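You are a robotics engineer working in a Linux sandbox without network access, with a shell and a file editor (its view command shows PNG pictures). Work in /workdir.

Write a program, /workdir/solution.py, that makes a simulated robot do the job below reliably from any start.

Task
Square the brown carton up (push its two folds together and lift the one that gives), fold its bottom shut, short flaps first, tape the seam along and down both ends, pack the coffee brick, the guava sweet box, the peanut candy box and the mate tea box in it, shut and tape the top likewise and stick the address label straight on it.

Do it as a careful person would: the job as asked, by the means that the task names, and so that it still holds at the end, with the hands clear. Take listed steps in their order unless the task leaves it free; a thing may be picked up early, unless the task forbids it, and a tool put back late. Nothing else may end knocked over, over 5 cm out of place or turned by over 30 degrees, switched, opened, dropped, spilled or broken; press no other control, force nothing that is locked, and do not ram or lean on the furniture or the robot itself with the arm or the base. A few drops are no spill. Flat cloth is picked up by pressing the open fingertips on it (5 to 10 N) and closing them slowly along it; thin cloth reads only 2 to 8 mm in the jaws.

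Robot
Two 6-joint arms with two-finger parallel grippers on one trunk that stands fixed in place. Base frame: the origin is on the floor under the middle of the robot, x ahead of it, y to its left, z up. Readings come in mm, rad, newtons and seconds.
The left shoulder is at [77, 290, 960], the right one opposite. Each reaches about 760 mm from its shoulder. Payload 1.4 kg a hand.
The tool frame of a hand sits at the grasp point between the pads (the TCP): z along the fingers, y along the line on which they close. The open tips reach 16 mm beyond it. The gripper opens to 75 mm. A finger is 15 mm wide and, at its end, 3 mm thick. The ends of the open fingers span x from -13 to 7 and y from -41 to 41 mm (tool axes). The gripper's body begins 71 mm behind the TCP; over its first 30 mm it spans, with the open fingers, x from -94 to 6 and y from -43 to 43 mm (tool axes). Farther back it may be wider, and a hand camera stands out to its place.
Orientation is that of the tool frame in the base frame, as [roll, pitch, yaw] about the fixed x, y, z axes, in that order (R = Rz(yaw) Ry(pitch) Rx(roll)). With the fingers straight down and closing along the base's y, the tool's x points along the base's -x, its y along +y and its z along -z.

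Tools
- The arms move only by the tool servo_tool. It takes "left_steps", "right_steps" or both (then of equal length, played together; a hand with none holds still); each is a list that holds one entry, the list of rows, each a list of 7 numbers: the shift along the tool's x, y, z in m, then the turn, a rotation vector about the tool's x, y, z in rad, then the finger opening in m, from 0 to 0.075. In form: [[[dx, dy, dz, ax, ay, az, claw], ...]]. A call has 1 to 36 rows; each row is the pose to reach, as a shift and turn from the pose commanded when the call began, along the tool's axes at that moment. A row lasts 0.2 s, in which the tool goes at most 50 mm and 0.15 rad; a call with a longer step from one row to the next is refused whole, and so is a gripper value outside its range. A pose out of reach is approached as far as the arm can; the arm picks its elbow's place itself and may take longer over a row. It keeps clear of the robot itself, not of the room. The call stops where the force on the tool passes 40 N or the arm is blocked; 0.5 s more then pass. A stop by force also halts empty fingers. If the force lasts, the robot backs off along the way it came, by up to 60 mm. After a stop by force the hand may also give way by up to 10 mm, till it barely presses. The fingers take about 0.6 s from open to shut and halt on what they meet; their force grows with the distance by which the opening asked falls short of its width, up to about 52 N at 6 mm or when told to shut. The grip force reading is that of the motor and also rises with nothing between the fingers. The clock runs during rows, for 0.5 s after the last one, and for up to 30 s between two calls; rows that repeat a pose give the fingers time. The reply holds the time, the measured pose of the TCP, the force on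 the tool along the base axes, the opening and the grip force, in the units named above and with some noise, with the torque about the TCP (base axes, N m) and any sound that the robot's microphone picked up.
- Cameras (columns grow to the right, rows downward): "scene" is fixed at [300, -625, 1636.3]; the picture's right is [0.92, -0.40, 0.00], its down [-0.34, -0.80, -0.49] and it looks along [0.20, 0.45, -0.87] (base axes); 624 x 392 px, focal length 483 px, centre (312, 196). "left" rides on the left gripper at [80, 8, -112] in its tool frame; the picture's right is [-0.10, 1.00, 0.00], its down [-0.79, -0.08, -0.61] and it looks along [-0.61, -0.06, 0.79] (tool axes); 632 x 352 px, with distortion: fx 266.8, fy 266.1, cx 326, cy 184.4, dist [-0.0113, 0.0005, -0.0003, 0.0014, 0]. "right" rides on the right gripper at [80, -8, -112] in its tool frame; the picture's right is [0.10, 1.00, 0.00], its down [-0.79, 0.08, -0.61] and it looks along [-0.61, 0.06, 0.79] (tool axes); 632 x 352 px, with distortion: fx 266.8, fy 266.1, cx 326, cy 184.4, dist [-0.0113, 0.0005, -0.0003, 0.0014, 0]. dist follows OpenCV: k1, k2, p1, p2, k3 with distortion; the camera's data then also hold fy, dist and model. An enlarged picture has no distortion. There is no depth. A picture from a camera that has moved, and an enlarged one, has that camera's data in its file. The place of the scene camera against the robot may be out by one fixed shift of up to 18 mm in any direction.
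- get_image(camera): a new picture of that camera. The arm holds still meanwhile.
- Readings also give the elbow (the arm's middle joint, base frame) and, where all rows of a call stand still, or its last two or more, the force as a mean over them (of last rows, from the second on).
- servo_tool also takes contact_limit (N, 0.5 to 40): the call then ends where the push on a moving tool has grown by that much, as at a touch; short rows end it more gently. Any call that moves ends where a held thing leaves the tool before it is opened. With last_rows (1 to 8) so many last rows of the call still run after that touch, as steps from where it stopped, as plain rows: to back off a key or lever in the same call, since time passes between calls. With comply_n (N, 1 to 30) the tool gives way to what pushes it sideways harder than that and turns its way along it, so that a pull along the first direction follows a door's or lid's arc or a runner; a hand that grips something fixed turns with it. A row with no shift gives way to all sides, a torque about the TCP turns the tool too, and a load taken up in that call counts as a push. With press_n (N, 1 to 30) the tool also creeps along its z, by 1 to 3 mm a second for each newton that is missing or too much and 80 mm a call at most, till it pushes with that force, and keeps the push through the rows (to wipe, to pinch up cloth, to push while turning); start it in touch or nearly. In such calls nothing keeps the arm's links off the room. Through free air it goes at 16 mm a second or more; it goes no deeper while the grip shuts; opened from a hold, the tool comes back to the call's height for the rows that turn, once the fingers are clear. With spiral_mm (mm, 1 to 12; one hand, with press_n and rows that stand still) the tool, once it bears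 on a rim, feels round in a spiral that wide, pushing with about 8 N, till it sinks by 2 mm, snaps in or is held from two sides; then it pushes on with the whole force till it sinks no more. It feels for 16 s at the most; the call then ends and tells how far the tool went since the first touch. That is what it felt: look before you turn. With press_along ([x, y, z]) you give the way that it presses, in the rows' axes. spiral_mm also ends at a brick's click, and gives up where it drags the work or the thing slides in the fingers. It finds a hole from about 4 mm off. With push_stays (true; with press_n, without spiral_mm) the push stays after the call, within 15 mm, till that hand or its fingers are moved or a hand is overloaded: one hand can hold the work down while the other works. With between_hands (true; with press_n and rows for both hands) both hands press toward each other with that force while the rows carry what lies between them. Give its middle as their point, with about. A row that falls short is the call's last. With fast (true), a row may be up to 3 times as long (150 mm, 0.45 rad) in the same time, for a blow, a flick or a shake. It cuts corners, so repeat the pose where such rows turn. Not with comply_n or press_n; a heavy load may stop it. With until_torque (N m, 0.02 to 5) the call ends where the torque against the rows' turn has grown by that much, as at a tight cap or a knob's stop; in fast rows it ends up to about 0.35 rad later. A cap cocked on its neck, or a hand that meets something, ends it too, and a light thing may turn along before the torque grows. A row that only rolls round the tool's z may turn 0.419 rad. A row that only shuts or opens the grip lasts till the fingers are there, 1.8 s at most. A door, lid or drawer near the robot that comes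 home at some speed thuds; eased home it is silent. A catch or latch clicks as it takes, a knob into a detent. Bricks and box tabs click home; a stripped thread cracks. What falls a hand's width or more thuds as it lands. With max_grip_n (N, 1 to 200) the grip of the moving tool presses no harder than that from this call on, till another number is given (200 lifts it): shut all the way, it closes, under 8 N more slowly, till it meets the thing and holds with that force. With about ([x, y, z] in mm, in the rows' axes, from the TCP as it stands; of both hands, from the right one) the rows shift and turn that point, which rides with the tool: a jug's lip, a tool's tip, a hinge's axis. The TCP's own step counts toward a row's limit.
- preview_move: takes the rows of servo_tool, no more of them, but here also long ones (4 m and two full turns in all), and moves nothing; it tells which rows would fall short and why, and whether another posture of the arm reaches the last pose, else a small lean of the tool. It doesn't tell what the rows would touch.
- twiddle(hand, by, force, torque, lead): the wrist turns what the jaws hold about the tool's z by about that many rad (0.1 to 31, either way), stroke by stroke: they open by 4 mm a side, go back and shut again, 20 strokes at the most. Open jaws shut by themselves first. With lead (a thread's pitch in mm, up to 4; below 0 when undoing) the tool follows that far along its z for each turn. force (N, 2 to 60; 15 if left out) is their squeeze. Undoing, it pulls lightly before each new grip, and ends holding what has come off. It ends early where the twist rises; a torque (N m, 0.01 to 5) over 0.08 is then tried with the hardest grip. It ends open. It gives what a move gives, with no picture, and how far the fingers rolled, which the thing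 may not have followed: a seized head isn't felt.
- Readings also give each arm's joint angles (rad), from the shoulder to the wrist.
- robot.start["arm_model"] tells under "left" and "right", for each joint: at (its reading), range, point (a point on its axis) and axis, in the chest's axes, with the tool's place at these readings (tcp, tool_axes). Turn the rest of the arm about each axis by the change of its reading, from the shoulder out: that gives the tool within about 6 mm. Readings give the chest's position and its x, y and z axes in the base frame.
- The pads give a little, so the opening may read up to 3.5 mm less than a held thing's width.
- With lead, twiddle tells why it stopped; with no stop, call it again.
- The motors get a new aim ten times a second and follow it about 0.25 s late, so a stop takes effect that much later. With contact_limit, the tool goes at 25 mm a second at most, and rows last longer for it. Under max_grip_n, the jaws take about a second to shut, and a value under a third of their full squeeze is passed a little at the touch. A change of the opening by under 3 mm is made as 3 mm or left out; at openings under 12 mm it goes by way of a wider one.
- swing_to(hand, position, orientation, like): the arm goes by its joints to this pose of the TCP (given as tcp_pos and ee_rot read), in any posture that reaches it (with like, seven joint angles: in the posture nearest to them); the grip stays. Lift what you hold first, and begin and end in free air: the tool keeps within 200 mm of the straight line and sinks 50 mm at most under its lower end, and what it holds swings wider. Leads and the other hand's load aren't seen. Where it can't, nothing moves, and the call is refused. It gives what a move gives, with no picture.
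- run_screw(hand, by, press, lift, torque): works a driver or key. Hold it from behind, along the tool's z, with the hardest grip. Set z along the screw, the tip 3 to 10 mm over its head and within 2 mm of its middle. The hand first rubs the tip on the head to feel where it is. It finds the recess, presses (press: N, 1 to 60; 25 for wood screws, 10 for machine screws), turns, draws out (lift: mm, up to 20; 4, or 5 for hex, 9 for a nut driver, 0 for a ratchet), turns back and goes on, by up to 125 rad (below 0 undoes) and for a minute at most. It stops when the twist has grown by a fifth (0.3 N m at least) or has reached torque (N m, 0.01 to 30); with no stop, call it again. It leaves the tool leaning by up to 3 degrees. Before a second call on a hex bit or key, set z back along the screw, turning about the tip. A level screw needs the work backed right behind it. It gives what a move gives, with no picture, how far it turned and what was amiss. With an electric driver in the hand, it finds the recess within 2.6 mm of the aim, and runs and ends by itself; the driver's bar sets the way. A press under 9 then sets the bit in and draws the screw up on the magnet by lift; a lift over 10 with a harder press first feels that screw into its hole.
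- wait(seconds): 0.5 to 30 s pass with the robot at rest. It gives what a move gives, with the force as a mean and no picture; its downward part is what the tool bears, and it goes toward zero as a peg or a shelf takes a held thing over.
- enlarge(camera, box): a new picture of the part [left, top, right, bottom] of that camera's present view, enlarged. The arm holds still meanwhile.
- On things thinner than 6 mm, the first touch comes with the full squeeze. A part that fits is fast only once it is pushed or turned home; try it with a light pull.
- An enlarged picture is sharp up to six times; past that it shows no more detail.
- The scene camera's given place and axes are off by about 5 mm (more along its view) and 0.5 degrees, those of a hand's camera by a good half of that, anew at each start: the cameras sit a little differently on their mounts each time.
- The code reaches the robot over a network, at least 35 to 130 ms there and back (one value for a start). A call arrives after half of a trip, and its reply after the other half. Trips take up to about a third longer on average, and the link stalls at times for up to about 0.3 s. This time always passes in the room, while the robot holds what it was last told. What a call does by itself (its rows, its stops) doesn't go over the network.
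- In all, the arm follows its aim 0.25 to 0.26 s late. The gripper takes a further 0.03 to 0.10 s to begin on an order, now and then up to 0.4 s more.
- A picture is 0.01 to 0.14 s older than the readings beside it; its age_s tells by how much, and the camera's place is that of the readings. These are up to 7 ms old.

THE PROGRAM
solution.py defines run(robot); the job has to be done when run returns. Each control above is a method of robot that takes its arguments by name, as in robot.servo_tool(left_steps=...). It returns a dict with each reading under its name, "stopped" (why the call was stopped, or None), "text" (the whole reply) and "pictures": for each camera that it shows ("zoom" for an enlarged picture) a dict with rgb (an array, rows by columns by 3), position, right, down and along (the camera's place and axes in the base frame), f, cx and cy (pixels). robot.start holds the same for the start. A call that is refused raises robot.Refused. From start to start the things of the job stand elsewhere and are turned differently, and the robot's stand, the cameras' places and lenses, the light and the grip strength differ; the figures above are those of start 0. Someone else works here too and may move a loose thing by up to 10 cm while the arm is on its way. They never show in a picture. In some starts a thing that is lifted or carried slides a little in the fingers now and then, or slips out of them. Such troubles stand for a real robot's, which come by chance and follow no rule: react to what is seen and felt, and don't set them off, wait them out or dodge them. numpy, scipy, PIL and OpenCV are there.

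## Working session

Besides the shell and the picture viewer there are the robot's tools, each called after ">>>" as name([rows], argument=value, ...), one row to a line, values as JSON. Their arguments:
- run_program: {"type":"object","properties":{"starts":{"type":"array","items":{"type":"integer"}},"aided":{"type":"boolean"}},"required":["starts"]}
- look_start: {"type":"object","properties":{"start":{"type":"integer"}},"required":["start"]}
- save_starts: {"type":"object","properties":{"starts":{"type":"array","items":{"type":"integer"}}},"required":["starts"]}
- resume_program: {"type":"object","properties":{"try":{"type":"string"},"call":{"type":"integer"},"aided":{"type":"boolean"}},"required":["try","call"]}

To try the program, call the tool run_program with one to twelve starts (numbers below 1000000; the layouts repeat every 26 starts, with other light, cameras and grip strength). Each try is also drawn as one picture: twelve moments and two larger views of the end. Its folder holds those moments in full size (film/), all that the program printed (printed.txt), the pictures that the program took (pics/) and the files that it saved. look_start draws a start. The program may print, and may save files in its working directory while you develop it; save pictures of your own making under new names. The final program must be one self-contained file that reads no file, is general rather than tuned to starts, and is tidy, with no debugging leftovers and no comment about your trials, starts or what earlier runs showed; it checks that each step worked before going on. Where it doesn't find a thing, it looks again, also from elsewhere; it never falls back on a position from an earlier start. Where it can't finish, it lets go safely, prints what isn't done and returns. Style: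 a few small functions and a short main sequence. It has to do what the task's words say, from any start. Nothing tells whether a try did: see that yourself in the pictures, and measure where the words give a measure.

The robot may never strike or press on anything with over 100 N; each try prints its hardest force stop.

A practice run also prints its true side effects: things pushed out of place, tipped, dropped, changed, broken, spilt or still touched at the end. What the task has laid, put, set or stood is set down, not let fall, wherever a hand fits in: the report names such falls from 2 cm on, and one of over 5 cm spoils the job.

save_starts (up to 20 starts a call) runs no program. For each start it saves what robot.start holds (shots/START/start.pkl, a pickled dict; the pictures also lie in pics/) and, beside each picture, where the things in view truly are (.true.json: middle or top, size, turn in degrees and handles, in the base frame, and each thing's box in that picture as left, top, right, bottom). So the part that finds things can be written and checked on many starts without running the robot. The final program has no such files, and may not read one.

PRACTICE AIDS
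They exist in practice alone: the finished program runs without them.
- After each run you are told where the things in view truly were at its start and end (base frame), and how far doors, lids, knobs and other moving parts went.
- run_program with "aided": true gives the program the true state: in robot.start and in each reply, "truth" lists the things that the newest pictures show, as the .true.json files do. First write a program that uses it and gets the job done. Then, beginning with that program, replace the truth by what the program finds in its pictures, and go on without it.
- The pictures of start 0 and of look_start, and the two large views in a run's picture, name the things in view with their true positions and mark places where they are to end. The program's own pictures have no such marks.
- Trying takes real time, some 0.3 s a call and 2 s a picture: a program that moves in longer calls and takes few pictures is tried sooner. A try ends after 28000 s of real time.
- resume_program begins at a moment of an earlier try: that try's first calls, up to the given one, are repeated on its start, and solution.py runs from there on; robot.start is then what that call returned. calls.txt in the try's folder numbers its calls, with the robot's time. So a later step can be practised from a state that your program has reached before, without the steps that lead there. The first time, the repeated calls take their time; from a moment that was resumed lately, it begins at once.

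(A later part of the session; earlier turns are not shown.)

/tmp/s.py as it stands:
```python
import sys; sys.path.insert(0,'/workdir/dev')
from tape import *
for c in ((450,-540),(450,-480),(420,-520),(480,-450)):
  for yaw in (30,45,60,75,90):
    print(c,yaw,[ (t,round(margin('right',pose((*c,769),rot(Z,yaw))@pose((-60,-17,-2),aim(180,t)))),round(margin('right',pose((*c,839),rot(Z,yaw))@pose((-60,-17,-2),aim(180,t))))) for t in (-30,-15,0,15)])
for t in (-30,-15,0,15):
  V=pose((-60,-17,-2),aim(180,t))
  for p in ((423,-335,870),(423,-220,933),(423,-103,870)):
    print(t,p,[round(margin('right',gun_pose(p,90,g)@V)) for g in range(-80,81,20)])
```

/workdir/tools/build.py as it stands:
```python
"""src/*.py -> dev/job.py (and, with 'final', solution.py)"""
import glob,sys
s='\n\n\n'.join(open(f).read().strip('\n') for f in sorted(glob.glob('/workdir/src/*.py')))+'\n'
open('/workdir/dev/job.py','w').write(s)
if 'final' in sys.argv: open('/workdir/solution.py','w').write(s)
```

```bash
cd /workdir && cat src/j_square.py src/g_find.py && cat dev/shim.py
```

```text
# ---------------------------------------------------------------- squaring the carton up

LOWER_TIP, UPPER_TIP = vec(0, -4.5, 16), vec(0, 8, 16)  # of the right hand, opened by 9 mm, at the fold


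def ground(carton, frame=None):
    """The frame on the table under the middle of the lying carton's lowest wall, x to the right."""
    frame = carton.frame if frame is None else frame
    return flat(*(frame @ carton.hinge("near") @ pose(-50.5 * Z))[:2, 3], TABLE, heading(frame[:3, 0]))


def at_left_fold(base, x=-103, z=0):
    return base @ tip_at((x, -28, z), aim(0, 27, -90))


def at_right_fold(base, angle, out=0, up=0):
    """The right hand with its upper fingertip on the fold that rises."""
    spot = vec(100 + out, -28, 4 + up) + rot(Y, -max(angle, 2)) @ (150 * X)
    return base @ tip_at(spot, aim(160, np.interp(angle, (15, 60), (37, 25)), 90), UPPER_TIP)


def nearest_corner(job, name):
    """The least x and y of a thing."""
    return np.min([part.min((0, 1)) for part in job.things[name].parts()], 0)[:2]


def place_to_square(job):
    """Where the flat carton lies in reach of both hands, with room for the left one beside the tray."""
    (front, edge), (x, y) = nearest_corner(job, "tray"), job.carton.frame[:2, 3]
    left_fold = min(edge - 64, nearest_corner(job, "feeder")[1] - 25, max(y + 175, -120))
    x = max(min(x, 460 if left_fold > -140 else 430, nearest_corner(job, "label")[0] - 80), front + 50, 390)
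    return job.carton.placed(x, left_fold - 175, -90, 90)


def gun_aside(job, busy, grips):
    """Sees to it that the gun lies clear of busy points, where it can be taken by these grips; near its own place."""
    busy, outline = cKDTree(np.vstack([job.clutter, *busy])), skin(job.gun.shape(), 15)

    def ease(place):
        room = min(room_at_gun(job, place, grip, 60) for grip in grips)
        return min(room, gap(at(place, outline), busy) / 2 - 2) if room > 0 else room

    if ease(job.gun.frame) < 5:
        x = job.gun_home[0, 3]
        places = [flat(x + dx, y, TABLE, yaw) for dx, y, yaw in product(range(-80, 21, 20), range(-510, -720, -15), range(-15, 61, 15))]
        places.sort(key=lambda place: abs(heading(place[:3, 0]) - 45) * 5 + apart(place, job.gun_home)[0])
        move_gun(job, best(places, ease, 12))


def drag(job, place):
    """Presses the carton flat with open fingertips, and draws it toward a place; to and fro if it has to turn."""
    carton, obstacles = job.carton, job.obstacles(*SIDE, job.carton)
    seen, high = carton.frame, 2 * (carton.frame[2, 3] - TABLE)
    start = ground(carton) @ pose((75, 0, 6), rot(X, 90))
    end = blend(start, place, min(1, 60 / max(apart(start, place)[1], 1)))
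    grips = [tip_at((x, 5, z), rot(X, -90) @ aim(toward)) for x, z in ((0, 0), (0, 50), (60, 50), (-60, 50)) for toward in range(0, 360, 45)]
    hand, grip = best(list(product(("right", "left"), grips)),
                      lambda how: job.ease(how[0], [start @ how[1], end @ how[1]], obstacles, 75, 14), 14)
    job.travel(hand, job.raised(hand, start @ grip, high + 30), 75)
    if not job.glance(carton, [hand]) or apart(seen, carton.frame)[0] > 15:
        raise Missed("the carton is no longer where it was", carton)
    job.go(hand, [pose(8 * Z) @ start @ grip, loaded(hand, start @ grip, -6 * Z)], speed=50)
    grip = inv(start) @ job.read(hand)
    distance, angle = apart(start, end)
    strokes = int(max(0, angle - distance / 5) / 6 + 0.6)
    way = [start] + [pose(20 * (-1) ** k * X) @ blend(start, end, k / (strokes + 1)) for k in range(1, strokes + 1)] + [end]
    job.go(hand, [loaded(hand, frame @ grip, 3 * unit((b @ grip - a @ grip)[:3, 3]) - 5 * Z)
                  for a, b in zip(way, way[1:]) for frame in (a, b)], speed=70, spin=25)
    lag = (at(end @ grip, TIP) - at(job.read(hand), TIP)) * (1, 1, 0)
    job.go(hand, pose(lag) @ job.goal[hand], speed=40)
    job.go(hand, [job.read(hand), job.raised(hand, job.read(hand), high + 30)], speed=70)
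    carton.frame = end @ inv(start) @ seen


def meet_folds(job, base, angle):
    """Brings the fingertips to the folds. A flat carton's hinge is felt from the table. Gives the shifted base."""
    job.travel("left", at_left_fold(base, -115, 25), 0)
    job.travel("right", at_right_fold(base, angle, 20, 18), 9)
    for hand in SIDE:
        job.settle(hand)
    sink = -3 if angle < 8 else 0
    for x, out in ((-114, 16), (-94, 0)):
        job.move({"left": at_left_fold(base, x), "right": at_right_fold(base, angle, out, sink)}, speed=30)
    along, left = base[:3, 0], job.read("left")
    job.move({"left": loaded("left", left, 10 * along - 4 * Z),
              "right": loaded("right", pose(-sink * Z) @ job.read("right"), -10 * along, UPPER_TIP)}, speed=30)
    off = (at(job.read("right"), UPPER_TIP) - at(at_right_fold(base, angle), UPPER_TIP)) @ along
    return pose(off * along) @ base, left


def open_up(job):
    """Pushes the folds together and lifts the right one, then folds on past square, as the creases spring back."""
    carton = job.carton
    first = carton.angles["corner"]
    base, left = meet_folds(job, ground(carton), first)
    along = base[:3, 0]

    def push_to(angle, force):
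        tool = at_right_fold(base, angle)
        return loaded("right", tool, base[:3, :3] @ force, UPPER_TIP)

    for angle in [angle for angle in (6, 10, 15, 25, 40, 55, 70, 80, 90) if angle > first]:
        force, way = min(24, 200 / angle + 4), unit(200 * X + rot(Y, -angle) @ (150 * X))
        job.move({"left": loaded("left", left, force * along - 4 * Z),
                  "right": push_to(angle, -force * way - np.interp(angle, (40, 70), (0, 3)) * Z)}, speed=50)
        if angle > 20 and norm(at(job.read("right"), UPPER_TIP) - at(at_right_fold(base, angle), UPPER_TIP)) > 22:
            raise Missed("the fold didn't give")
    clear = min(nearest_corner(job, name)[1] for name in ("tray", "feeder")) - 95
    aside = pose(max(0, base[1, 3] + 100 - clear) * along)
    base, left = aside @ base, job.raised("left", aside @ left, 3)
    job.move({"left": loaded("left", left, 5 * along), "right": push_to(90, vec(-3, 0, -3))}, speed=40)
    job.go("right", push_to(90, vec(-2.5, 0, -13)), speed=40)
    job.go("left", [job.raised("left", pose(-12 * along) @ left, 60), job.raised("left", pose(-40 * along) @ left, 110)])
    carton.angles["corner"] = 138
    carton.frame = base @ carton.placed(75 * np.cos(np.radians(138)), 0, 0, 90, -TABLE)
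    job.park("left")
    job.go("right", [push_to(angle, rot(Y, -angle) @ X * np.interp(angle, (95, 120), (-13, -6.5)) - 2.5 * X)
                     for angle in (100, 110, 120, 130, 137, 143)], speed=50, hold=2)
    job.go("right", [push_to(angle, rot(Y, -angle) @ (-4 * X)) for angle in range(140, 95, -10)], speed=70)
    job.shift("right", 40 * Z + 30 * along, speed=60)
    carton.angles["corner"] = 85
    carton.frame = base @ carton.placed(6, 0, 0, 90, -TABLE)


def folds_in_reach(job):
    base, obstacles = ground(job.carton), job.obstacles(*SIDE, job.carton)
    return min(job.ease("left", [at_left_fold(base, -115, z) for z in (0, 25)], obstacles, 0),
               job.ease("right", [at_right_fold(base, *how) for how in ((0, 20), (45, 0), (90, 0))], obstacles, 10)) > 4


def square_up(job):
    carton, place = job.carton, place_to_square(job)
    base = ground(carton, place)

    def act():
        if near_to(ground(carton), base, 12, 5) or near_to(ground(carton), base, 25, 9) and folds_in_reach(job):
            open_up(job)
        else:
            drag(job, place)

    hand = [job.body("right", at_right_fold(base, 0, out, -3), 10) for out in (0, 18)]
    gun_aside(job, hand + [skin(carton.parts(frame)) for frame in (place, carton.frame)], [AHEAD[2]])
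    persist(job, carton, lambda: carton.angles["corner"] > 76, act, tries=10)
# ---------------------------------------------------------------- finding things

BINS = 12  # directions of edges
COARSE, MEDIUM, FINE = 14, 7, 3  # by how many mm an edge may lie off at the stages of a search
SURE, LIKELY, AS_EXPECTED = 0.3, 0.18, 0.06  # qualities of a fit, and what it adds that a thing is in its place
GRID = np.insert(np.moveaxis(np.mgrid[230:760:5.0, -800:400:5.0], 0, -1), 2, TABLE, axis=2)  # all that is in reach
TONES = np.array([[1 / 3, 1 / 3, 1 / 3], [1, -1, 0], [0, 1, -1]], np.float32)
PAINTS = {  # by how much lighter, redder and yellower than the table they are
    "card": lambda light, red, yellow: (red + yellow > 11) & (yellow > 5),
    "brown": lambda light, red, yellow: (abs(red - yellow - 32 - light / 9) < 26) & (red > 1 - light / 8) & (yellow > -20) & (light < 15),
    "pink": lambda light, red, yellow: (red > 6) & (yellow < -19),
    "yellow": lambda light, red, yellow: (red > 8) & (yellow > 22),
    "green": lambda light, red, yellow: red < -24,
    "red": lambda light, red, yellow: (red > 14) & (red - yellow > 25),
    "steel": lambda light, red, yellow: (red + yellow < -8) & (red > -19) & (light > -65),
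    "black": lambda light, red, yellow: (red + yellow < -20) & (red > -22) & (light < 10),
    "white": lambda light, red, yellow: (red + yellow < -24) & (light > 22)}


def tones(rgb, floor=6):
    return 100 * np.log(rgb + np.float32(floor)) @ TONES.T


def blurred(image, sigma):
    return cv2.GaussianBlur(np.float32(image), (0, 0), sigma)


def edge_maps(rgb):
    """For each direction, how clearly (0 to 1) an edge runs through each pixel."""
    image = blurred(tones(rgb, 25) * np.float32([1, 2.5, 2.5]), 0.8)
    across, down = (cv2.Sobel(image, -1, *order, scale=1 / 8) for order in ((1, 0), (0, 1)))
    (v, u), powers = np.mgrid[-5:6, -5:6], []
    for angle in np.arange(BINS) * np.pi / BINS:
        c, s = float(np.cos(angle)), float(np.sin(angle))
        line = np.exp(-((u * c + v * s) / 4.5) ** 4 - ((v * c - u * s) / 0.7) ** 2)
        powers.append(cv2.transform(cv2.filter2D(c * down - s * across, -1, line / line.sum()) ** 2, np.ones((1, 3))))
    strongest = cv2.dilate(np.max(powers, 0), np.ones((3, 3))) + 0.01
    return [power / (power + 6) * (power / strongest) ** 2 for power in powers]


class Mesh:
    """Points on the edges and faces of some solids, as weights of their corners."""

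    def __init__(self, solids, step):
        self.step, corners = step, np.vstack([np.vstack(solid) for solid in solids])
        weights, edges, quads, self.faces, self.firsts, first = np.eye(len(corners)), [], [], [], [], 0
        for number, solid in enumerate(solids):
            low, high = first + np.arange(2 * len(solid[0])).reshape(2, -1)
            first = high[-1] + 1
            sides = [(low[i - 1], low[i], high[i - 1], high[i]) for i in range(len(low))]
            edges += [pair for a, b, c, d in sides for pair in ((a, b), (c, d), (a, c))[:3 if len(low) == 4 else 2]]
            self.firsts.append(len(self.faces))
            for face in [[side] for side in sides] + [[(ring[i], ring[i + 1], ring[-1 - i], ring[-2 - i])
                                                       for i in range(len(low) // 2 - 1)] for ring in (low[::-1], high)]:
                quads += [(quad, len(self.faces), number) for quad in face]
                self.faces.append(face[0][:3])

        def shares(a, b, pitch):
            count = int(norm(corners[a] - corners[b]) / pitch + 0.7)
            return (np.arange(count) + 0.5) / max(count, 1)

        self.rim, self.along = np.swapaxes([(weights[[a, b]].T @ (1 - s, s), weights[b] - weights[a])
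                                            for a, b in edges for s in shares(a, b, step)], 0, 1)
        self.spots, self.face, self.solid = map(np.array, zip(*[
            (weights[[a, b, c, d]].T @ np.outer((1 - t, t), (1 - s, s)).ravel(), face, number)
            for (a, b, c, d), face, number in quads for s in shares(a, b, 1.5 * step) for t in shares(b, d, 1.5 * step)]))

    def planes(self, corners):
        a, b, c = corners[np.transpose(self.faces)]
        normals = unit(np.cross(b - a, c - a))
        return normals, (normals * a).sum(1)

    def unhidden(self, points, planes, eye):
        normals, offsets = planes
        start, end = (np.float32(place @ normals.T - offsets + 0.4) for place in (eye, points))
        share = start / (start - end + 1e-4)
        enters = np.maximum.reduceat(np.where(start > 0, np.where(end > 0, 2, share), 0), self.firsts, axis=1)
        leaves = np.minimum.reduceat(np.where((start <= 0) & (end > 0), share, 1), self.firsts, axis=1)
        return (enters >= leaves).all(1)


class Sight:
    """What a picture tells for or against a thing's edges and paints at each pixel."""

    def __init__(self, view, thing, others):
        self.eye, heights = view.frame[:3, 3], thing.corners()[:, 2]
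        self.distance = norm(thing.middle() - self.eye)
        view = deepcopy(view)
        view.hide([part for other in others for part in other.parts()], 1, max(heights.min() + 6, heights.max() - 10))
        zoom = min(1, 1.1 * self.distance / view.lens[0, 0])
        rgb, free = (cv2.resize(image, None, fx=zoom, fy=zoom, interpolation=cv2.INTER_AREA) for image in (view.rgb, view.free))
        self.free = np.pad(np.float32(free[2:-2, 2:-2]), 2)
        self.camera = np.array([[zoom, 0, zoom / 2], [0, zoom, zoom / 2], [0, 0, 1]]) @ view.lens @ inv(view.frame)[:3]
        colours = cv2.split(np.float32(tones(blurred(rgb, 1.2)) - view.table_tone))
        against = np.where(PAINTS["steel"](*colours), -0.1, -0.4)  # any paint may look like steel where it glares
        paints = [blurred(np.where(PAINTS[paint](*colours), 0.6, against), 1.5) * self.free for paint in thing.paints]
        edges, self.maps, self.per_mm = edge_maps(rgb), {}, zoom * view.lens[0, 0] / self.distance
        for scale in (COARSE, MEDIUM, FINE):
            pixels = scale * self.per_mm
            wide = [blurred(cv2.dilate(edge * self.free, np.ones((int(pixels + 1) | 1,) * 2)), pixels / 3.5) for edge in edges]
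            usual = [np.maximum(cv2.blur(edge, (int(3 * pixels + 15) | 1,) * 2), 0.22) for edge in wide]
            self.maps[scale] = np.stack([*((np.array(wide) - usual) * self.free), *paints])

    def pixels(self, points, moves):
        seen = np.float32(self.camera @ moves) @ np.float32(np.insert(points, 3, 1, axis=1).T)
        return np.moveaxis(seen[:, :2] / np.maximum(seen[:, 2:], 1e-3), 1, 0)

    def tally(self, mesh, corners, planes, scale, moves):
        """The evidence for each move of a thing, and how much of the thing is in view before the moves."""
        rim, along, spots = mesh.rim @ corners, unit(mesh.along @ corners), mesh.spots @ corners
        facing = (planes[0][mesh.face] * unit(self.eye - spots)).sum(1)
        edges, faces = mesh.unhidden(rim, planes, self.eye), facing > 0.1
        faces[faces] = mesh.unhidden(spots[faces], planes, self.eye)
        rim, along = rim[edges], along[edges]
        here, on = (np.complex64((1, 1j) @ self.pixels(rim + by * along, STAY)[:, 0]) for by in (0, mesh.step))
        layers = np.r_[np.round(np.angle(on - here) * BINS / np.pi).astype(int) % BINS,
< truncated lines 260-336 >
...+= [search.found(stance, stance.turns()) for stance in expected.stances()]
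    found = max(fits, key=first_of)[1]
    return search.quality(found), found


def adopt(thing, quality, found):
    if quality > LIKELY:
        vars(thing).update(vars(found), seen=found, angles=dict(found.angles))
    return quality > LIKELY


def fit(thing, views, others):
    """Tells whether some pictures show a thing, and takes its place from them."""
    quality, found = best_fit(thing.like(thing.frame), views, others)
    return adopt(thing, quality + AS_EXPECTED * near_to(found.frame, thing.frame, 20, 10), found)


def colours_at(view, points):
    """Which of some points a picture shows, and their tones against the table's."""
    u, v = np.moveaxis(np.clip(view.pixels(points), -9, 9999).astype(np.float32), -1, 0)
    shown, rgb = (cv2.remap(image, u, v, cv2.INTER_NEAREST) for image in (view.free, cv2.blur(view.rgb, (3, 3))))
    return shown > 0, np.float32(tones(rgb) - view.table_tone)


def likely_spots(thing, views, others):
    """The places on the table where a thing's colours show most, at its height."""
    corners = thing.like(thing.at_first).corners()
    width, points = np.ptp(corners, axis=0)[:2].min(), GRID + (corners[:, 2].max() - TABLE) * Z
    shown, colours = map(np.array, zip(*(colours_at(view, points) for view in views)))
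    shares = [(PAINTS[paint](*np.moveaxis(colours, -1, 0)) & shown).sum(0) / (shown.sum(0) + 2) for paint in thing.paints[:2]]
    votes = np.prod([blurred(share, width / 20) for share in shares], 0)
    for other in others:
        distance = norm((points - other.middle())[..., :2])
        votes[distance < 0.6 * np.ptp(other.corners(), axis=0)[:2].min()] = 0
        if thing.name in GOODS and other.name in GOODS:
            votes /= 1 + (distance / 200) ** 4  # they share the tray
    for _ in range(3):
        spot = points.reshape(-1, 3)[votes.argmax()]
        votes[norm(points - spot) < width] = 0
        yield spot


def discover(thing, spots, views, others):
    """Looks for a thing at some places, in the pictures that show them best."""
    def fit_at(spot):
        around = spot + 40 * np.array(list(product((-1, 0, 1), (-1, 0, 1), [0])))[None]
        ways = [view.frame[:3, 3] - spot for view in views]
        worth = [colours_at(view, around)[0].mean() ** 3 * way[2] / max(norm(way), 300) ** 1.5 for view, way in zip(views, ways)]
        return best_fit(thing.like(pose(spot, thing.at_first)), [views[k] for k in np.argsort(worth)[-6:]], others)

    adopt(thing, *best(map(fit_at, spots), first_of, SURE))


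def find_things(job, views):
    """Looks for the things that have not been found yet. Tells whether all of them are known now."""
    for camera, tone in job.table_tone.items():
        looks = [colours_at(view, GRID[20:-15, 20:-30]) for view in views if view.camera == camera]
        tone += np.median(np.vstack([colours[shown] for shown, colours in looks]), 0)
    for thing in (thing for thing in job.things.values() if not thing.seen):
        known = [other for other in job.things.values() if other.seen]
        loads = [other.middle() for other in known if other.name in CARRIES.get(thing.name, ())]
        discover(thing, [np.mean(loads, 0)] if loads else likely_spots(thing, views, known), views, known)
    return all(thing.seen for thing in job.things.values())


def clutter(job, points):
    """Those of the points that belong to other things on the table, which the arms have to keep clear of."""
    points = points[(np.abs(points - (600, -200, TABLE + 225)) < (300, 750, 200)).all(1)]
    points = points[job.obstacles().query(points)[0] > 30]
    return points[cKDTree(points).query_ball_point(points, 45, return_length=True) > 4]
"""Development harness round job.Job: log, truth in place of vision, checkpoints, saved looks, dry checks."""
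import copy,hashlib,io,os,pickle,re,sys,time,traceback
os.environ.setdefault('OPENBLAS_NUM_THREADS','1')
import job
from job import *
from PIL import Image
cv2.setNumThreads(1)
np.set_printoptions(precision=1,suppress=True,linewidth=190)
DRY=[]; OPT=dict(truth=True,cache=True,keep=True); G=[None]
def log(*a):
    with open('log.txt','a') as f: print(*a,file=f)
job.print=lambda *a:(log('PRINT',*a),print(*a))
def I(v): return '('+','.join('%d'%round(x) for x in np.ravel(v))+')'
def corners(xs,ys,zs): return np.array([(x,y,z) for x in xs for y in ys for z in zs],float)
NAMES={'tape gun':'red tape gun','tray':'pantry tray','feeder':'label feeder','label':'address label'}
def true_state(thing,T):
    """frame (and angles) of a thing by the truth; None if it isn't listed"""
    if thing.name=='carton':
        if 'brown carton' not in T: return None
        c=T['brown carton']; t=c['tilt']; w=T['right wall']['now'] if 'right wall' in T else thing.angles['corner']; flip=thing.other_end>45
        now=lambda k,d:T[k]['now'] if k in T else d
        up=T['front bottom flap']['pivot'][2]>c['centre'][2] if 'front bottom flap' in T else not flip
        pitch=90-(t if up else -t)+(180 if flip else 0)
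        R=rot(Z,c['yaw'])@rot(X,pitch); r=np.radians(w); k=-1 if flip else 1
        A=dict(zip(WALLS,('back','right','front','left') if flip else ('front','right','back','left')))
        A={a:now(b+(' top flap' if flip else ' bottom flap'),thing.angles[a]) for a,b in A.items()}; A['corner']=180-w if flip else w
        return pose(vec(*c['centre'])+R@vec(75*np.cos(r),k*(1.75+75*np.sin(r)),0),R),A
    t=T.get(NAMES.get(thing.name,thing.name))
    if t is None: return None
    yaw=t['yaw']+(90 if thing.name in('label','feeder') else 0)
    if thing.name=='label' and t['centre'][2]>830 and thing.frame is not None: yaw=thing.yaw()+wrap(yaw-thing.yaw(),180)
    return flat(*t['centre'][:2],t['centre'][2]-t['size'][2]/2,yaw),None
def tell(thing,st=None):
    f,A=st or (thing.frame,getattr(thing,'angles',None))
    return f'{thing.name.split()[0]} {I(f[:3,3])} y{heading(f[:3,0]):.0f} t{np.degrees(np.arccos(np.clip(f[2,2],-1,1))):.0f}'+(' '+' '.join(f'{k[0]}{v:.0f}' for k,v in A.items()) if A else '')
def pack_view(v):
    v=copy(v); v.rgb=cv2.imencode('.png',v.rgb)[1]; v.free=cv2.imencode('.png',v.free)[1]; return v
def unpack_view(v):
    v=copy(v); v.rgb=cv2.imdecode(v.rgb,-1); v.free=cv2.imdecode(v.free,-1); return v
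real_fit,real_find,real_best=job.fit,job.find_things,job.best_fit; Q=[]
def dev_best(e,*a):
    r=real_best(e,*a); Q.append((e.name,r[0],r[1])); return r
job.best_fit=dev_best
def errors(t,st):
    per=180 if t.name in GOODS or t.name in('tray','label') else 90 if t.name=='feeder' else 360
    f,A=st; return (t.frame-f)[:3,3],wrap(t.yaw()-heading(f[:3,0]),per),{k:t.angles[k]-A[k] for k in A or {}}
def off_text(t,st):
    if st is None: return ' (no truth)'
    d,y,A=errors(t,st); tilt=np.degrees(np.arccos(np.clip(st[0][:3,2]@t.frame[:3,2],-1,1)))
    return ' e'+I(d)+f' y{y:.0f}'*int(abs(y)>2.5)+f' TILT{tilt:.0f}'*int(tilt>6+abs(y))+''.join(f' {k[0]}{v:+.0f}' for k,v in A.items() if abs(v)>(3.5 if k=='corner' else 7))
def dev_find(g,V):
    Q.clear(); t=time.time(); ok=real_find(g,V)
    pickle.dump(dict(views=[pack_view(v) for v in V],truth=g.truth,points=g.points),open('survey.pkl','wb'))
    log('found',*[n[:3]+'/'.join('%d'%(100*q) for m,q,_ in Q if m==n)+(off_text(t_,true_state(t_,g.truth)) if g.truth else I(t_.frame[:2,3])) if t_.seen else n+' NO' for n,t_ in g.things.items()],'%.0fs'%(time.time()-t))
    return ok
real_cal=job.calibrate
def dev_cal(g,V): g.points=real_cal(g,V); return g.points
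job.find_things,job.calibrate=dev_find,dev_cal
def dev_fit(thing,views,others,*a,**k):
    g=G[0]
    if DRY: return True
    T={k:t for k,t in g.truth.items() if t['n']>=g.n-len(views)+1}; st=true_state(thing,T); g.k+=1; prior=tell(thing)
    if OPT['keep']: pickle.dump(dict(thing=thing,others=others,views=[pack_view(v) for v in views],true=st,truth=T,where=g.where(3),n=g.n,args=(a,k),hands={h:(g.read(h),g.width(h)) for h in SIDE}),open(f'look{g.k:03d}.pkl','wb'))
    if OPT['truth']:
        ok=st is not None
        if ok:
            thing.frame=st[0]
            if st[1]: thing.angles.update(st[1])
            thing.seen=copy(thing)
        log(f'[{g.n} t={g.now["time_s"]:.0f}] L{g.k}',g.where(2),tell(thing) if ok else 'NOT SEEN','| was',prior.split(' y')[0].split()[-1])
    else:
        t=time.time(); ok=real_fit(thing,views,others,*a,**k)
        log(f'[{g.n} t={g.now["time_s"]:.0f}] L{g.k}',g.where(2),(tell(thing)+(off_text(thing,st) if g.truth else '')) if ok else 'NOT SEEN '+(tell(thing,st) if st else thing.name),'q%d'%(100*Q[-1][1]))
    return ok
job.fit=dev_fit
class Dev(job.Job):
    def __init__(s,robot,ck=None):
        s.n=0; s.k=0; s.truth={}; s.mem={}; G[0]=s
        if ck: s.__dict__.update(pickle.load(open(ck,'rb'))); s.robot=robot; s.now=robot.start
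        else: super().__init__(robot)
        s.take(robot.start)
    def take(s,r):
        for t in r.get('truth',[]) or []: s.truth[t['name'].replace('brown carton ','')]=dict(t,n=s.n)
    def call(s,name,**a):
        r=super().call(name,**a); s.n+=1; s.take(r); s.sounds=getattr(s,'sounds',[])+r.get('heard','').replace(',',' ').split()
        for line in r['text'].split('\n'):
            if name not in('get_image','enlarge') and line and not re.match(r"(stops so far|heard: (rip|snap)|time_s|left_|right_|chest|(left|right) joints allow)",line): log('  #',s.n,s.where(),line[:170])
        return r
    def play(s,ways,jaws=None,hold=0,**o):
        for h,w in ways.items():
            m=[s.room(h,T) for T in w]
            if min(m)<(OPT.get('room',3) if DRY else -0.5):
                q=s.motors_for(h,w[int(np.argmin(m))]); log('!! reach',s.where(),h,'%.0f'%min(m),'joint',1+np.minimum(q-LOWEST,HIGHEST-q).argmin(),'row',int(np.argmin(m)),'/',len(m))
        if DRY: s.near(ways,jaws or {})
        s.sounds=[]
        try: return super().play(ways,jaws,hold,**o)
        finally:
            heard=''.join(w[0] for w in s.sounds)
            if not DRY:
                t=f'{s.n} t{s.now["time_s"]:.0f} {s.where(1)}'
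                for h,w in ways.items(): r=s.read(h); t+=f' |{h[0]} {I(at(r,TIP))} e{I(at(r,TIP)-at(w[-1],TIP))} F{I(s.force(h))} w{s.width(h):.0f}'
                if 'right' in s.held and s.held['right'][0] is s.gun and s.gun.frame[2,3]>850: t+=s.roller(OPT.get('gun') and s.first_press())
                with open('trace.txt','a') as f: print(t,heard,file=f)
    def first_press(s):
        f=sys._getframe()
        while f and f.f_code.co_name!='roll': f=f.f_back
        return f and f.f_locals['number']==0 and f.f_locals['more']==0
    def roller(s,box=None):
        t=f' roller {I(at(inv(seam(s.carton))@s.gun.frame,ROLLER))}'
        if box:
            V=s.scene_photos(s.gun); pickle.dump(dict(thing=s.gun,others=[s.carton],views=[pack_view(v) for v in V],truth=s.truth,true=None,where='roll'),open(f'gun{s.n:04d}.pkl','wb'))
            if s.truth['red tape gun']['n']<s.n: return t
            G_=s.truth['red tape gun']; st=true_state(s.carton,s.truth); L=inv(st[0]@flat(0,0,54,180))
            c=at(L,G_['centre']); d=unit(c-at(L,G_['handles'][0])); y=unit(np.cross(Y,d)); x,y=[np.cos(.179)*d-np.sin(.179)*y,np.sin(.179)*d+np.cos(.179)*y]
            t+=f' true {I(c+141*x-50*y)} lean {np.degrees(np.arctan2(x[0],-x[2])):.0f} ax {I(57*(L@s.gun.frame)[[0,2],2])} cart {I(at(inv(seam(s.carton)),st[0][:3,3])[:2])} {heading(st[0][:3,0])-s.carton.yaw():.0f}'
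        return t
    def where(s,k=2): return '>'.join(f.name+(f':{f.lineno}' if i==k-1 else '') for i,f in enumerate([f for f in traceback.extract_stack() if f.filename.endswith('job.py') and f.name not in ('play','move','go','shift','grip','swing','settle','persist','call','glance','look','travel','<lambda>','run','act','roll','hover','gun_at')][-k:]))
    def near(s,ways,jaws):
        n=len(next(iter(ways.values()))); W={h:ways.get(h,[s.goal[h]]*n) for h in SIDE}; J={h:jaws.get(h,s.jaw[h]) for h in SIDE}; out=[]
        rows=sorted(set([*range(n-1,-1,-2)])); B={h:[s.body(h,W[h][i],J[h]) for i in (rows if h in ways else [0])] for h in SIDE}
        if len(ways)==2: d=min(gap(a,cKDTree(b)) for a,b in zip(*B.values()))
        else: d=gap(np.vstack(B[next(iter(ways))]),cKDTree(B[other(next(iter(ways)))][0]))
        if d<8: out.append(f'hands {d:.0f}')
        loads=[t for t,_ in s.held.values()]; moving='travel' in [f.name for f in traceback.extract_stack()]
        for h in ways:
            P=np.vstack(B[h])
            if moving and P[:,2].min()<TABLE+5: out.append(f'{h} table {P[:,2].min()-TABLE:.0f}')
            for k,c in [(t.name,skin(t.parts(),7)) for t in s.things.values() if t not in loads and t.frame is not None and (moving or t is not s.carton)]+[('stand',STAND),('card',s.clutter)]:
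                if len(c) and (d:=gap(P,cKDTree(c)))<5.5 and not (not moving and k in (*GOODS,'tape gun','label','tray') and re.search('take|put_|stick|dab',s.where(3))): out.append(f'{h} {k} {d:.0f}')
        if out: log('!! near',s.where(),'(travel)'*moving,*out)
    def save(s,name):
        if DRY: return
        pickle.dump({k:v for k,v in s.__dict__.items() if k!='robot'},open(f'ck_{name}.pkl','wb')); log(f'CK {name} call {s.n}')
    def st(s,tag='',hands=SIDE):
        t=f'[{s.n}] {tag}'
        for h in hands:
            r=s.read(h); c=s.goal[h]; t+=f' |{h[0]} {I(at(r,TIP))} e{I(at(r,TIP)-at(c,TIP))} F{I(s.force(h))} w{s.width(h):.0f}'
        log(t)
def aided_ready(g):
    """survey and calibration (cached by start), things by the truth"""
    key='/workdir/cal/K'+hashlib.md5(str([g.robot.start[h+'_tcp_pos'] for h in SIDE]).encode()+g.robot.start['pictures']['scene']['rgb'][:4].tobytes()*0).hexdigest()[:8]+'.pkl'
    if DRY:
        for h in SIDE: g.swing(h,parked(h))
        g.overview=View(g.robot.start['pictures']['scene'],'scene')
    elif OPT['cache'] and os.path.exists(key):
        for h in SIDE: g.anchor(h); g.swing(h,parked(h))
        d=pickle.load(open(key,'rb')); g.truth=d.pop('truth'); g.__dict__.update(d)
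        for h in SIDE: g.goal[h]=g.tool_at(h,g.aimed[h])
    else:
        V=survey(g); calibrate(g,V); g.overview=V[0]
        pickle.dump({k:getattr(g,k) for k in('zero','base','mount','overview','truth','clutter')},open(key,'wb'))
        pickle.dump(dict(views=[pack_view(v) for v in V],truth=g.truth,clutter=g.clutter),open('survey.pkl','wb'))
    for t in g.things.values():
        st=true_state(t,g.truth); t.frame=st[0]
    g.gun_home=g.gun.frame
    if not len(g.clutter): g.clutter=skin([block((0,60),(-260,200),(740,1000))],25)+vec(g.label.frame[0,3]+180,-200,0)
def runner(robot,steps=None,ck=None,main=None):
    g=Dev(robot,ck); t=time.time()
    try:
        for i in steps if steps is not None else ():
            if DRY: log('>>',i)
            (aided_ready if i==0 and OPT['truth'] else STEPS[i][1])(g); g.save(str(i))
        if main: main(g)
    except Exception: log(traceback.format_exc()[-700:])
    log('real %.0f s, sim %.0f s, %d calls'%(time.time()-t,g.now['time_s'],g.n))
```

```bash
cd /workdir && cat tools/s.py && python3 tools/s.py 90:26 | cut -c1-900 | tail -40
```

```text
"""s.py [RUN[:START]] : short logs: the sequence of looks, and only the odd lines in full"""
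import sys,glob,re,os
a=(sys.argv+[sorted(os.listdir('/workdir/runs'))[-1][:3]])[1]; r,_,s=a.partition(':')
for d in sorted(glob.glob(f'/workdir/runs/{int(r):03d}_start{s or "*"}')):
    out=[]; last=None
    for l in open(d+'/log.txt'):
        l=l.rstrip(); m=re.match(r'\[(\d+) t=\d+\] L(\d+) (\S+) (.*)',l)
        if m:
            w=re.sub(r':\d+','',m[3]).split('>')[-1]; w={'fold_flaps':'ff','square_up':'sq','move_gun':'mg','set_upright':'up','reposition':'re','turn_over':'to','label_carton':'lb','bring_near':'bn','recover':'REC'}.get(w,w)
            if w in('take','pack','REC'): w=w[0]+'.'+m[4][:3]
            e=re.search(r' e\((.*?)\)(.*) q(\d+)',m[4]); q=re.search(r'q(-?\d+)$',m[4])
            odd='NOT' in l or q and int(q[1])<24 or e and (max(abs(int(x)) for x in e[1].split(','))>(9 if 'tape' in m[4] else 6) or e[2].strip())
            out.append(f'\n  L{m[2]}@{m[1]} {w} {m[4]} ' if odd else w)
        elif l.startswith('found'):
            if 'NO' in l or ' y' in l or re.search(r'\(-?\d\d|,-?\d\d',l): out.append(l)
        elif l.startswith('!! reach'): out.append('!'+re.sub(r'.*>|!! reach | row.*|ight |eft |oint ','',l))
        elif l.startswith('CK'): out.append('|%s@%s'%(l.split()[1],l.split()[3]))
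        elif l.startswith('PRINT'): out.append('<'+l[6:].replace('Once more, as the ','')[:60]+'>')
        elif not re.match(r' *(File|~|\^|return|raise|\(aided|Trace)',l) and not l.startswith('    '): out.append('\n '+l.strip()[:150]+' ;')
    print('==',d.split('/')[-1],' '.join(out))
== 090_start26 |0@67 t.tap mg drag sq drag sq sq |1@134 up ff ff ff ff ff |2@214 t.tap mg tape t.tap tape tape |3@294 to up |4@325 t.cof bn 
  L24@347 t.cof coffee (357,-40,744) y2 t0 e(-7,-4,4) q27  put_in p.car t.gua bn 
  L29@386 t.gua guava (352,-43,744) y1 t0 e(-11,-6,4) q28  
 # 387 take_box>take:1179 stopped in row 2 (right hand): the force on the tool passed its limit at 50 N (the readings are from after the stop); the com ; 
 # 389 take_box>take:1181 stopped in row 1 (right hand): the force on the tool changed by as much as was asked; the commanded pose now lies on the row' ; <fingers didn't get hold of the guava sweet box.> R.gua 
 # 400 take_box>take:1173 stopped in row 7 (right hand): the force on the tool passed its limit at 50 N (the readings are from after the stop); the com ; t.gua put_in p.car t.pea put_in p.car re t.mat bn 
  L40@479 t.mat mate (356,-41,744) y2 t0 e(-7,-3,4) q43  put_in p.car |5@496 ff ff ff ff 
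 (most recent call last): ; 
 job.Trouble: the carton didn't come right in 4 tries ; 
  ; 
 real 1499 s, sim 1152 s, 537 calls ;
```

```bash
cd /workdir && cat tools/mont.py; ls view/p26*; python3 - <<'EOF'
import cv2,numpy as np
ims=[cv2.imread(f'/workdir/view/p26{n}.png') for n in ('scene','right','left','zoom')]
ims=[cv2.resize(i,(632,392)) for i in ims]
cv2.imwrite('/workdir/view/m.png',np.vstack([np.hstack(ims[:2]),np.hstack(ims[2:])]))
EOF
```

```text
import sys, numpy as np
from PIL import Image, ImageDraw
def mont(files, out, cols=3, scale=1.0, labels=None):
    ims=[Image.open(f).convert('RGB') if isinstance(f,str) else Image.fromarray(f) for f in files]
    ims=[i.resize((int(i.width*scale),int(i.height*scale)),Image.LANCZOS) for i in ims]
    w=max(i.width for i in ims); h=max(i.height for i in ims)
    rows=(len(ims)+cols-1)//cols
    M=Image.new('RGB',(w*cols,h*rows))
    for k,i in enumerate(ims):
        M.paste(i,((k%cols)*w,(k//cols)*h))
        l=labels[k] if labels else (files[k][-28:] if isinstance(files[k],str) else str(k))
        ImageDraw.Draw(M).text(((k%cols)*w+3,(k//cols)*h+3),l,fill=(255,255,0))
    M.save(out)
if __name__=='__main__':
    mont(sys.argv[4:],sys.argv[1],int(sys.argv[2]),float(sys.argv[3]))
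view/p26left.png
view/p26right.png
view/p26scene.png
view/p26zoom.png
```

View /workdir/view/m.png

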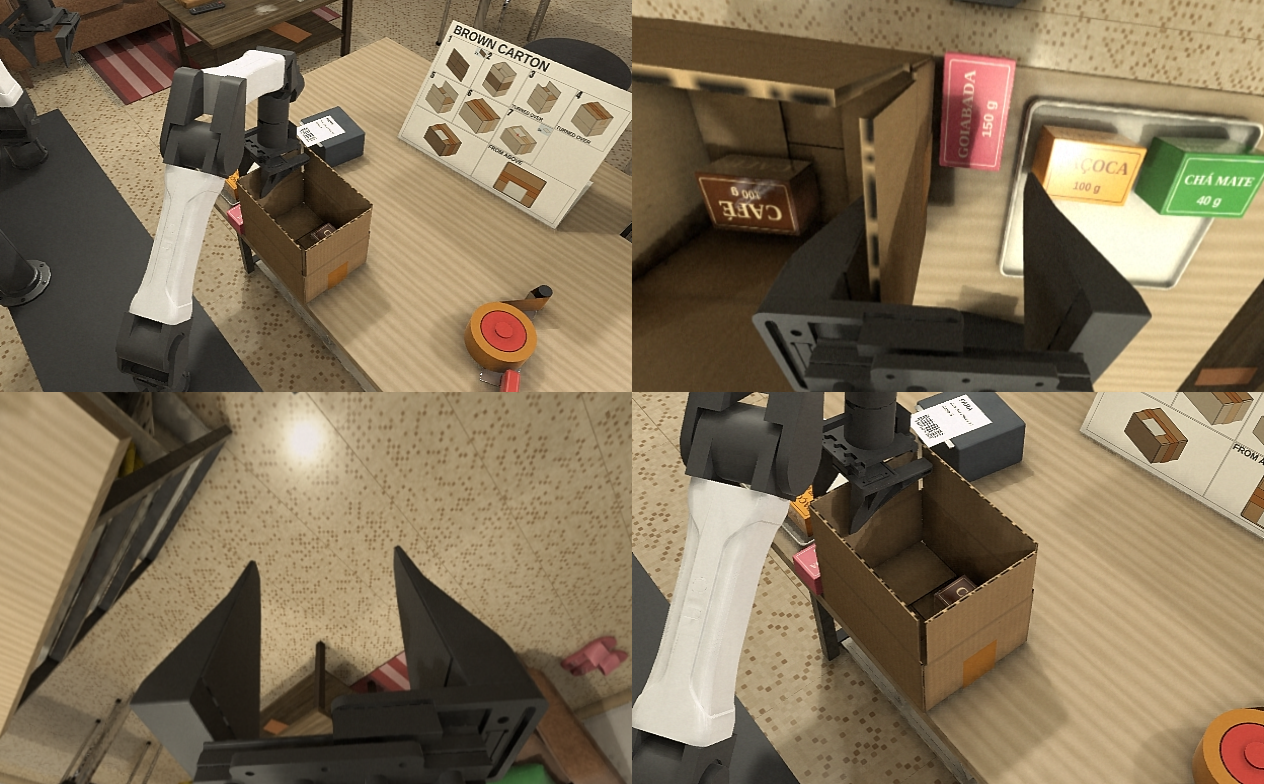

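```bash
cd /workdir && grep -nE "^(37[5-9]|38[0-9]|39[0-9]|40[0-3]) " runs/090_start26/trace.txt | cut -c1-170; grep -E "^\[3[4-9]" runs/090_start26/log.txt | cut -c1-160
```

```text
274:375 t800 put_down:1193 |l (379,-39,760) e(1,1,0) F(0,0,-1) w50 
275:376 t800 put_down:1195 |l (380,-40,757) e(2,0,0) F(0,-2,8) w50 
276:377 t802 put_down:1196 |l (380,-40,755) e(2,0,-2) F(-1,1,2) w67 
277:378 t803 put_down:1197 |l (381,-41,814) e(3,-1,-2) F(0,0,-2) w67 
278:379 t805 bring_near:1768 |l (352,25,849) e(1,-1,-1) F(2,0,-1) w75 
279:382 t810 park:1081 |l (196,489,931) e(-4,-1,1) F(0,1,1) w75 
280:383 t814 <genexpr>:1071 |r (385,-41,916) e(-2,0,0) F(-3,-3,-1) w75 
281:384 t815 take:1173 |r (371,-50,835) e(-3,-10,19) F(0,0,29) w72 
282:387 t817 take:1179 |r (375,-59,840) e(9,-16,40) F(0,-2,11) w72 
283:389 t819 take:1181 |r (375,-69,839) e(10,-26,78) F(-3,-2,0) w72 
284:391 t821 withdraw:1164 |r (376,-70,840) e(0,-1,0) F(0,0,0) w75 
285:392 t823 withdraw:1165 |r (380,-62,916) e(0,2,-3) F(3,1,1) w75 
286:393 t827 park:1081 |r (201,-490,928) e(1,0,-2) F(1,-1,0) w75 
287:395 t832 recover:1157 |l (341,21,848) e(-1,-1,-1) F(-2,0,1) w75 
288:398 t836 park:1081 |l (198,490,932) e(-2,0,2) F(0,1,0) w75 
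289:399 t840 <genexpr>:1071 |r (380,-36,1005) e(0,3,-1) F(-3,-1,-1) w75 
290:400 t842 take:1173 |r (399,-41,852) e(24,-2,36) F(-1,5,38) w72 
291:402 t844 take:1173 |r (398,-39,891) e(-1,2,-1) F(1,1,-1) w72 
292:403 t846 take:1173 |r (373,-38,818) e(-2,1,1) F(-2,0,0) w72 
[342 t=730] L23 pack>bring_near:1768 coffee (363,-38,744) y1 t0 e(-1,-2,4) q27
[347 t=741] L24 take_box>take:1174 coffee (357,-40,744) y2 t0 e(-7,-4,4) q27
[360 t=764] L25 pack>put_in:1812 coffee (456,-252,747) y-88 t0 e(-1,-4,0) q31
[364 t=774] L26 pack carton (418,-210,794) y-89 t0 n0 r0 f0 l2 c90 e(-1,-3,2) q37
[368 t=786] L27 take_box>take:1174 guava (475,157,744) y-92 t0 e(-1,-3,0) q43
[381 t=805] L28 pack>bring_near:1768 guava (360,-40,744) y1 t0 e(-3,-3,4) q28
[386 t=815] L29 take_box>take:1174 guava (352,-43,744) y1 t0 e(-11,-6,4) q28
[397 t=832] L30 pack>recover:1157 guava (361,-39,744) y2 t0 e(-2,-2,4) q25
```

```bash
cd /workdir && cat tools/drypack.py tools/d.sh; ls tools dev
```

```text
import sys; sys.path.insert(0,'/workdir/tools')
from draw import *
import job as J
ob,op=J.bring_near,J.put_in
def b(g,good,l):
    t=time.time(); f=I(good.frame[:2,3]); r=ob(g,good,l); out.append(f'{good.name[:3]}{f}->{I(good.frame[:3,3])}y{good.yaw():.0f} {time.time()-t:.0f}s' if r else good.name[:3]+' NO'); return r
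def p(g,good,how,slot): out.append(f'{good.name[:3].upper()}{how}'); return op(g,good,how,slot)
J.bring_near,J.put_in=b,p
for n in map(int,sys.argv[1:]):
    g=fresh(n); c=standing(g,-80); c.other_end=90; c.frame=c.placed(*station(g,-80)); out=[]
    try: pack(g)
    except Trouble as e: out.append('FAIL')
    print(n,*out[:12],flush=True)
#!/bin/bash
# d.sh STEPS START... : build, then dry runs on two processors
cd /workdir; python3 tools/build.py; s=$1; shift; echo "$@" | tr ' ' '\n' | xargs -P2 -I{} python3 tools/dry.py $s {}
dev:
__pycache__
exp_square.py
flap.py
h.py
job.py
kin.py
pack.py
plan.py
rig.py
shim.py
tape.py
turn.py

tools:
__pycache__
anchor.py
ba.py
build.py
calchk.py
caltest.py
camerr.py
cl.py
cof.py
d.sh
draw.py
dry.py
drypack.py
ev.py
evs.py
faces.py
fitk.py
grid.py
items.py
jm.py
jm2.py
l.sh
last.sh
lay.py
mklay.py
mont.py
one.py
ones.py
ortho.py
rect.py
s.py
s_flip.py
s_flip2.py
s_flip3.py
s_flip4.py
s_flip5.py
s_pack.py
s_pinch.py
s_survey.py
s_tape.py
s_tape2.py
s_tape3.py
s_turn.py
s_up.py
see.py
sub.py
tp.py
vis.py
```

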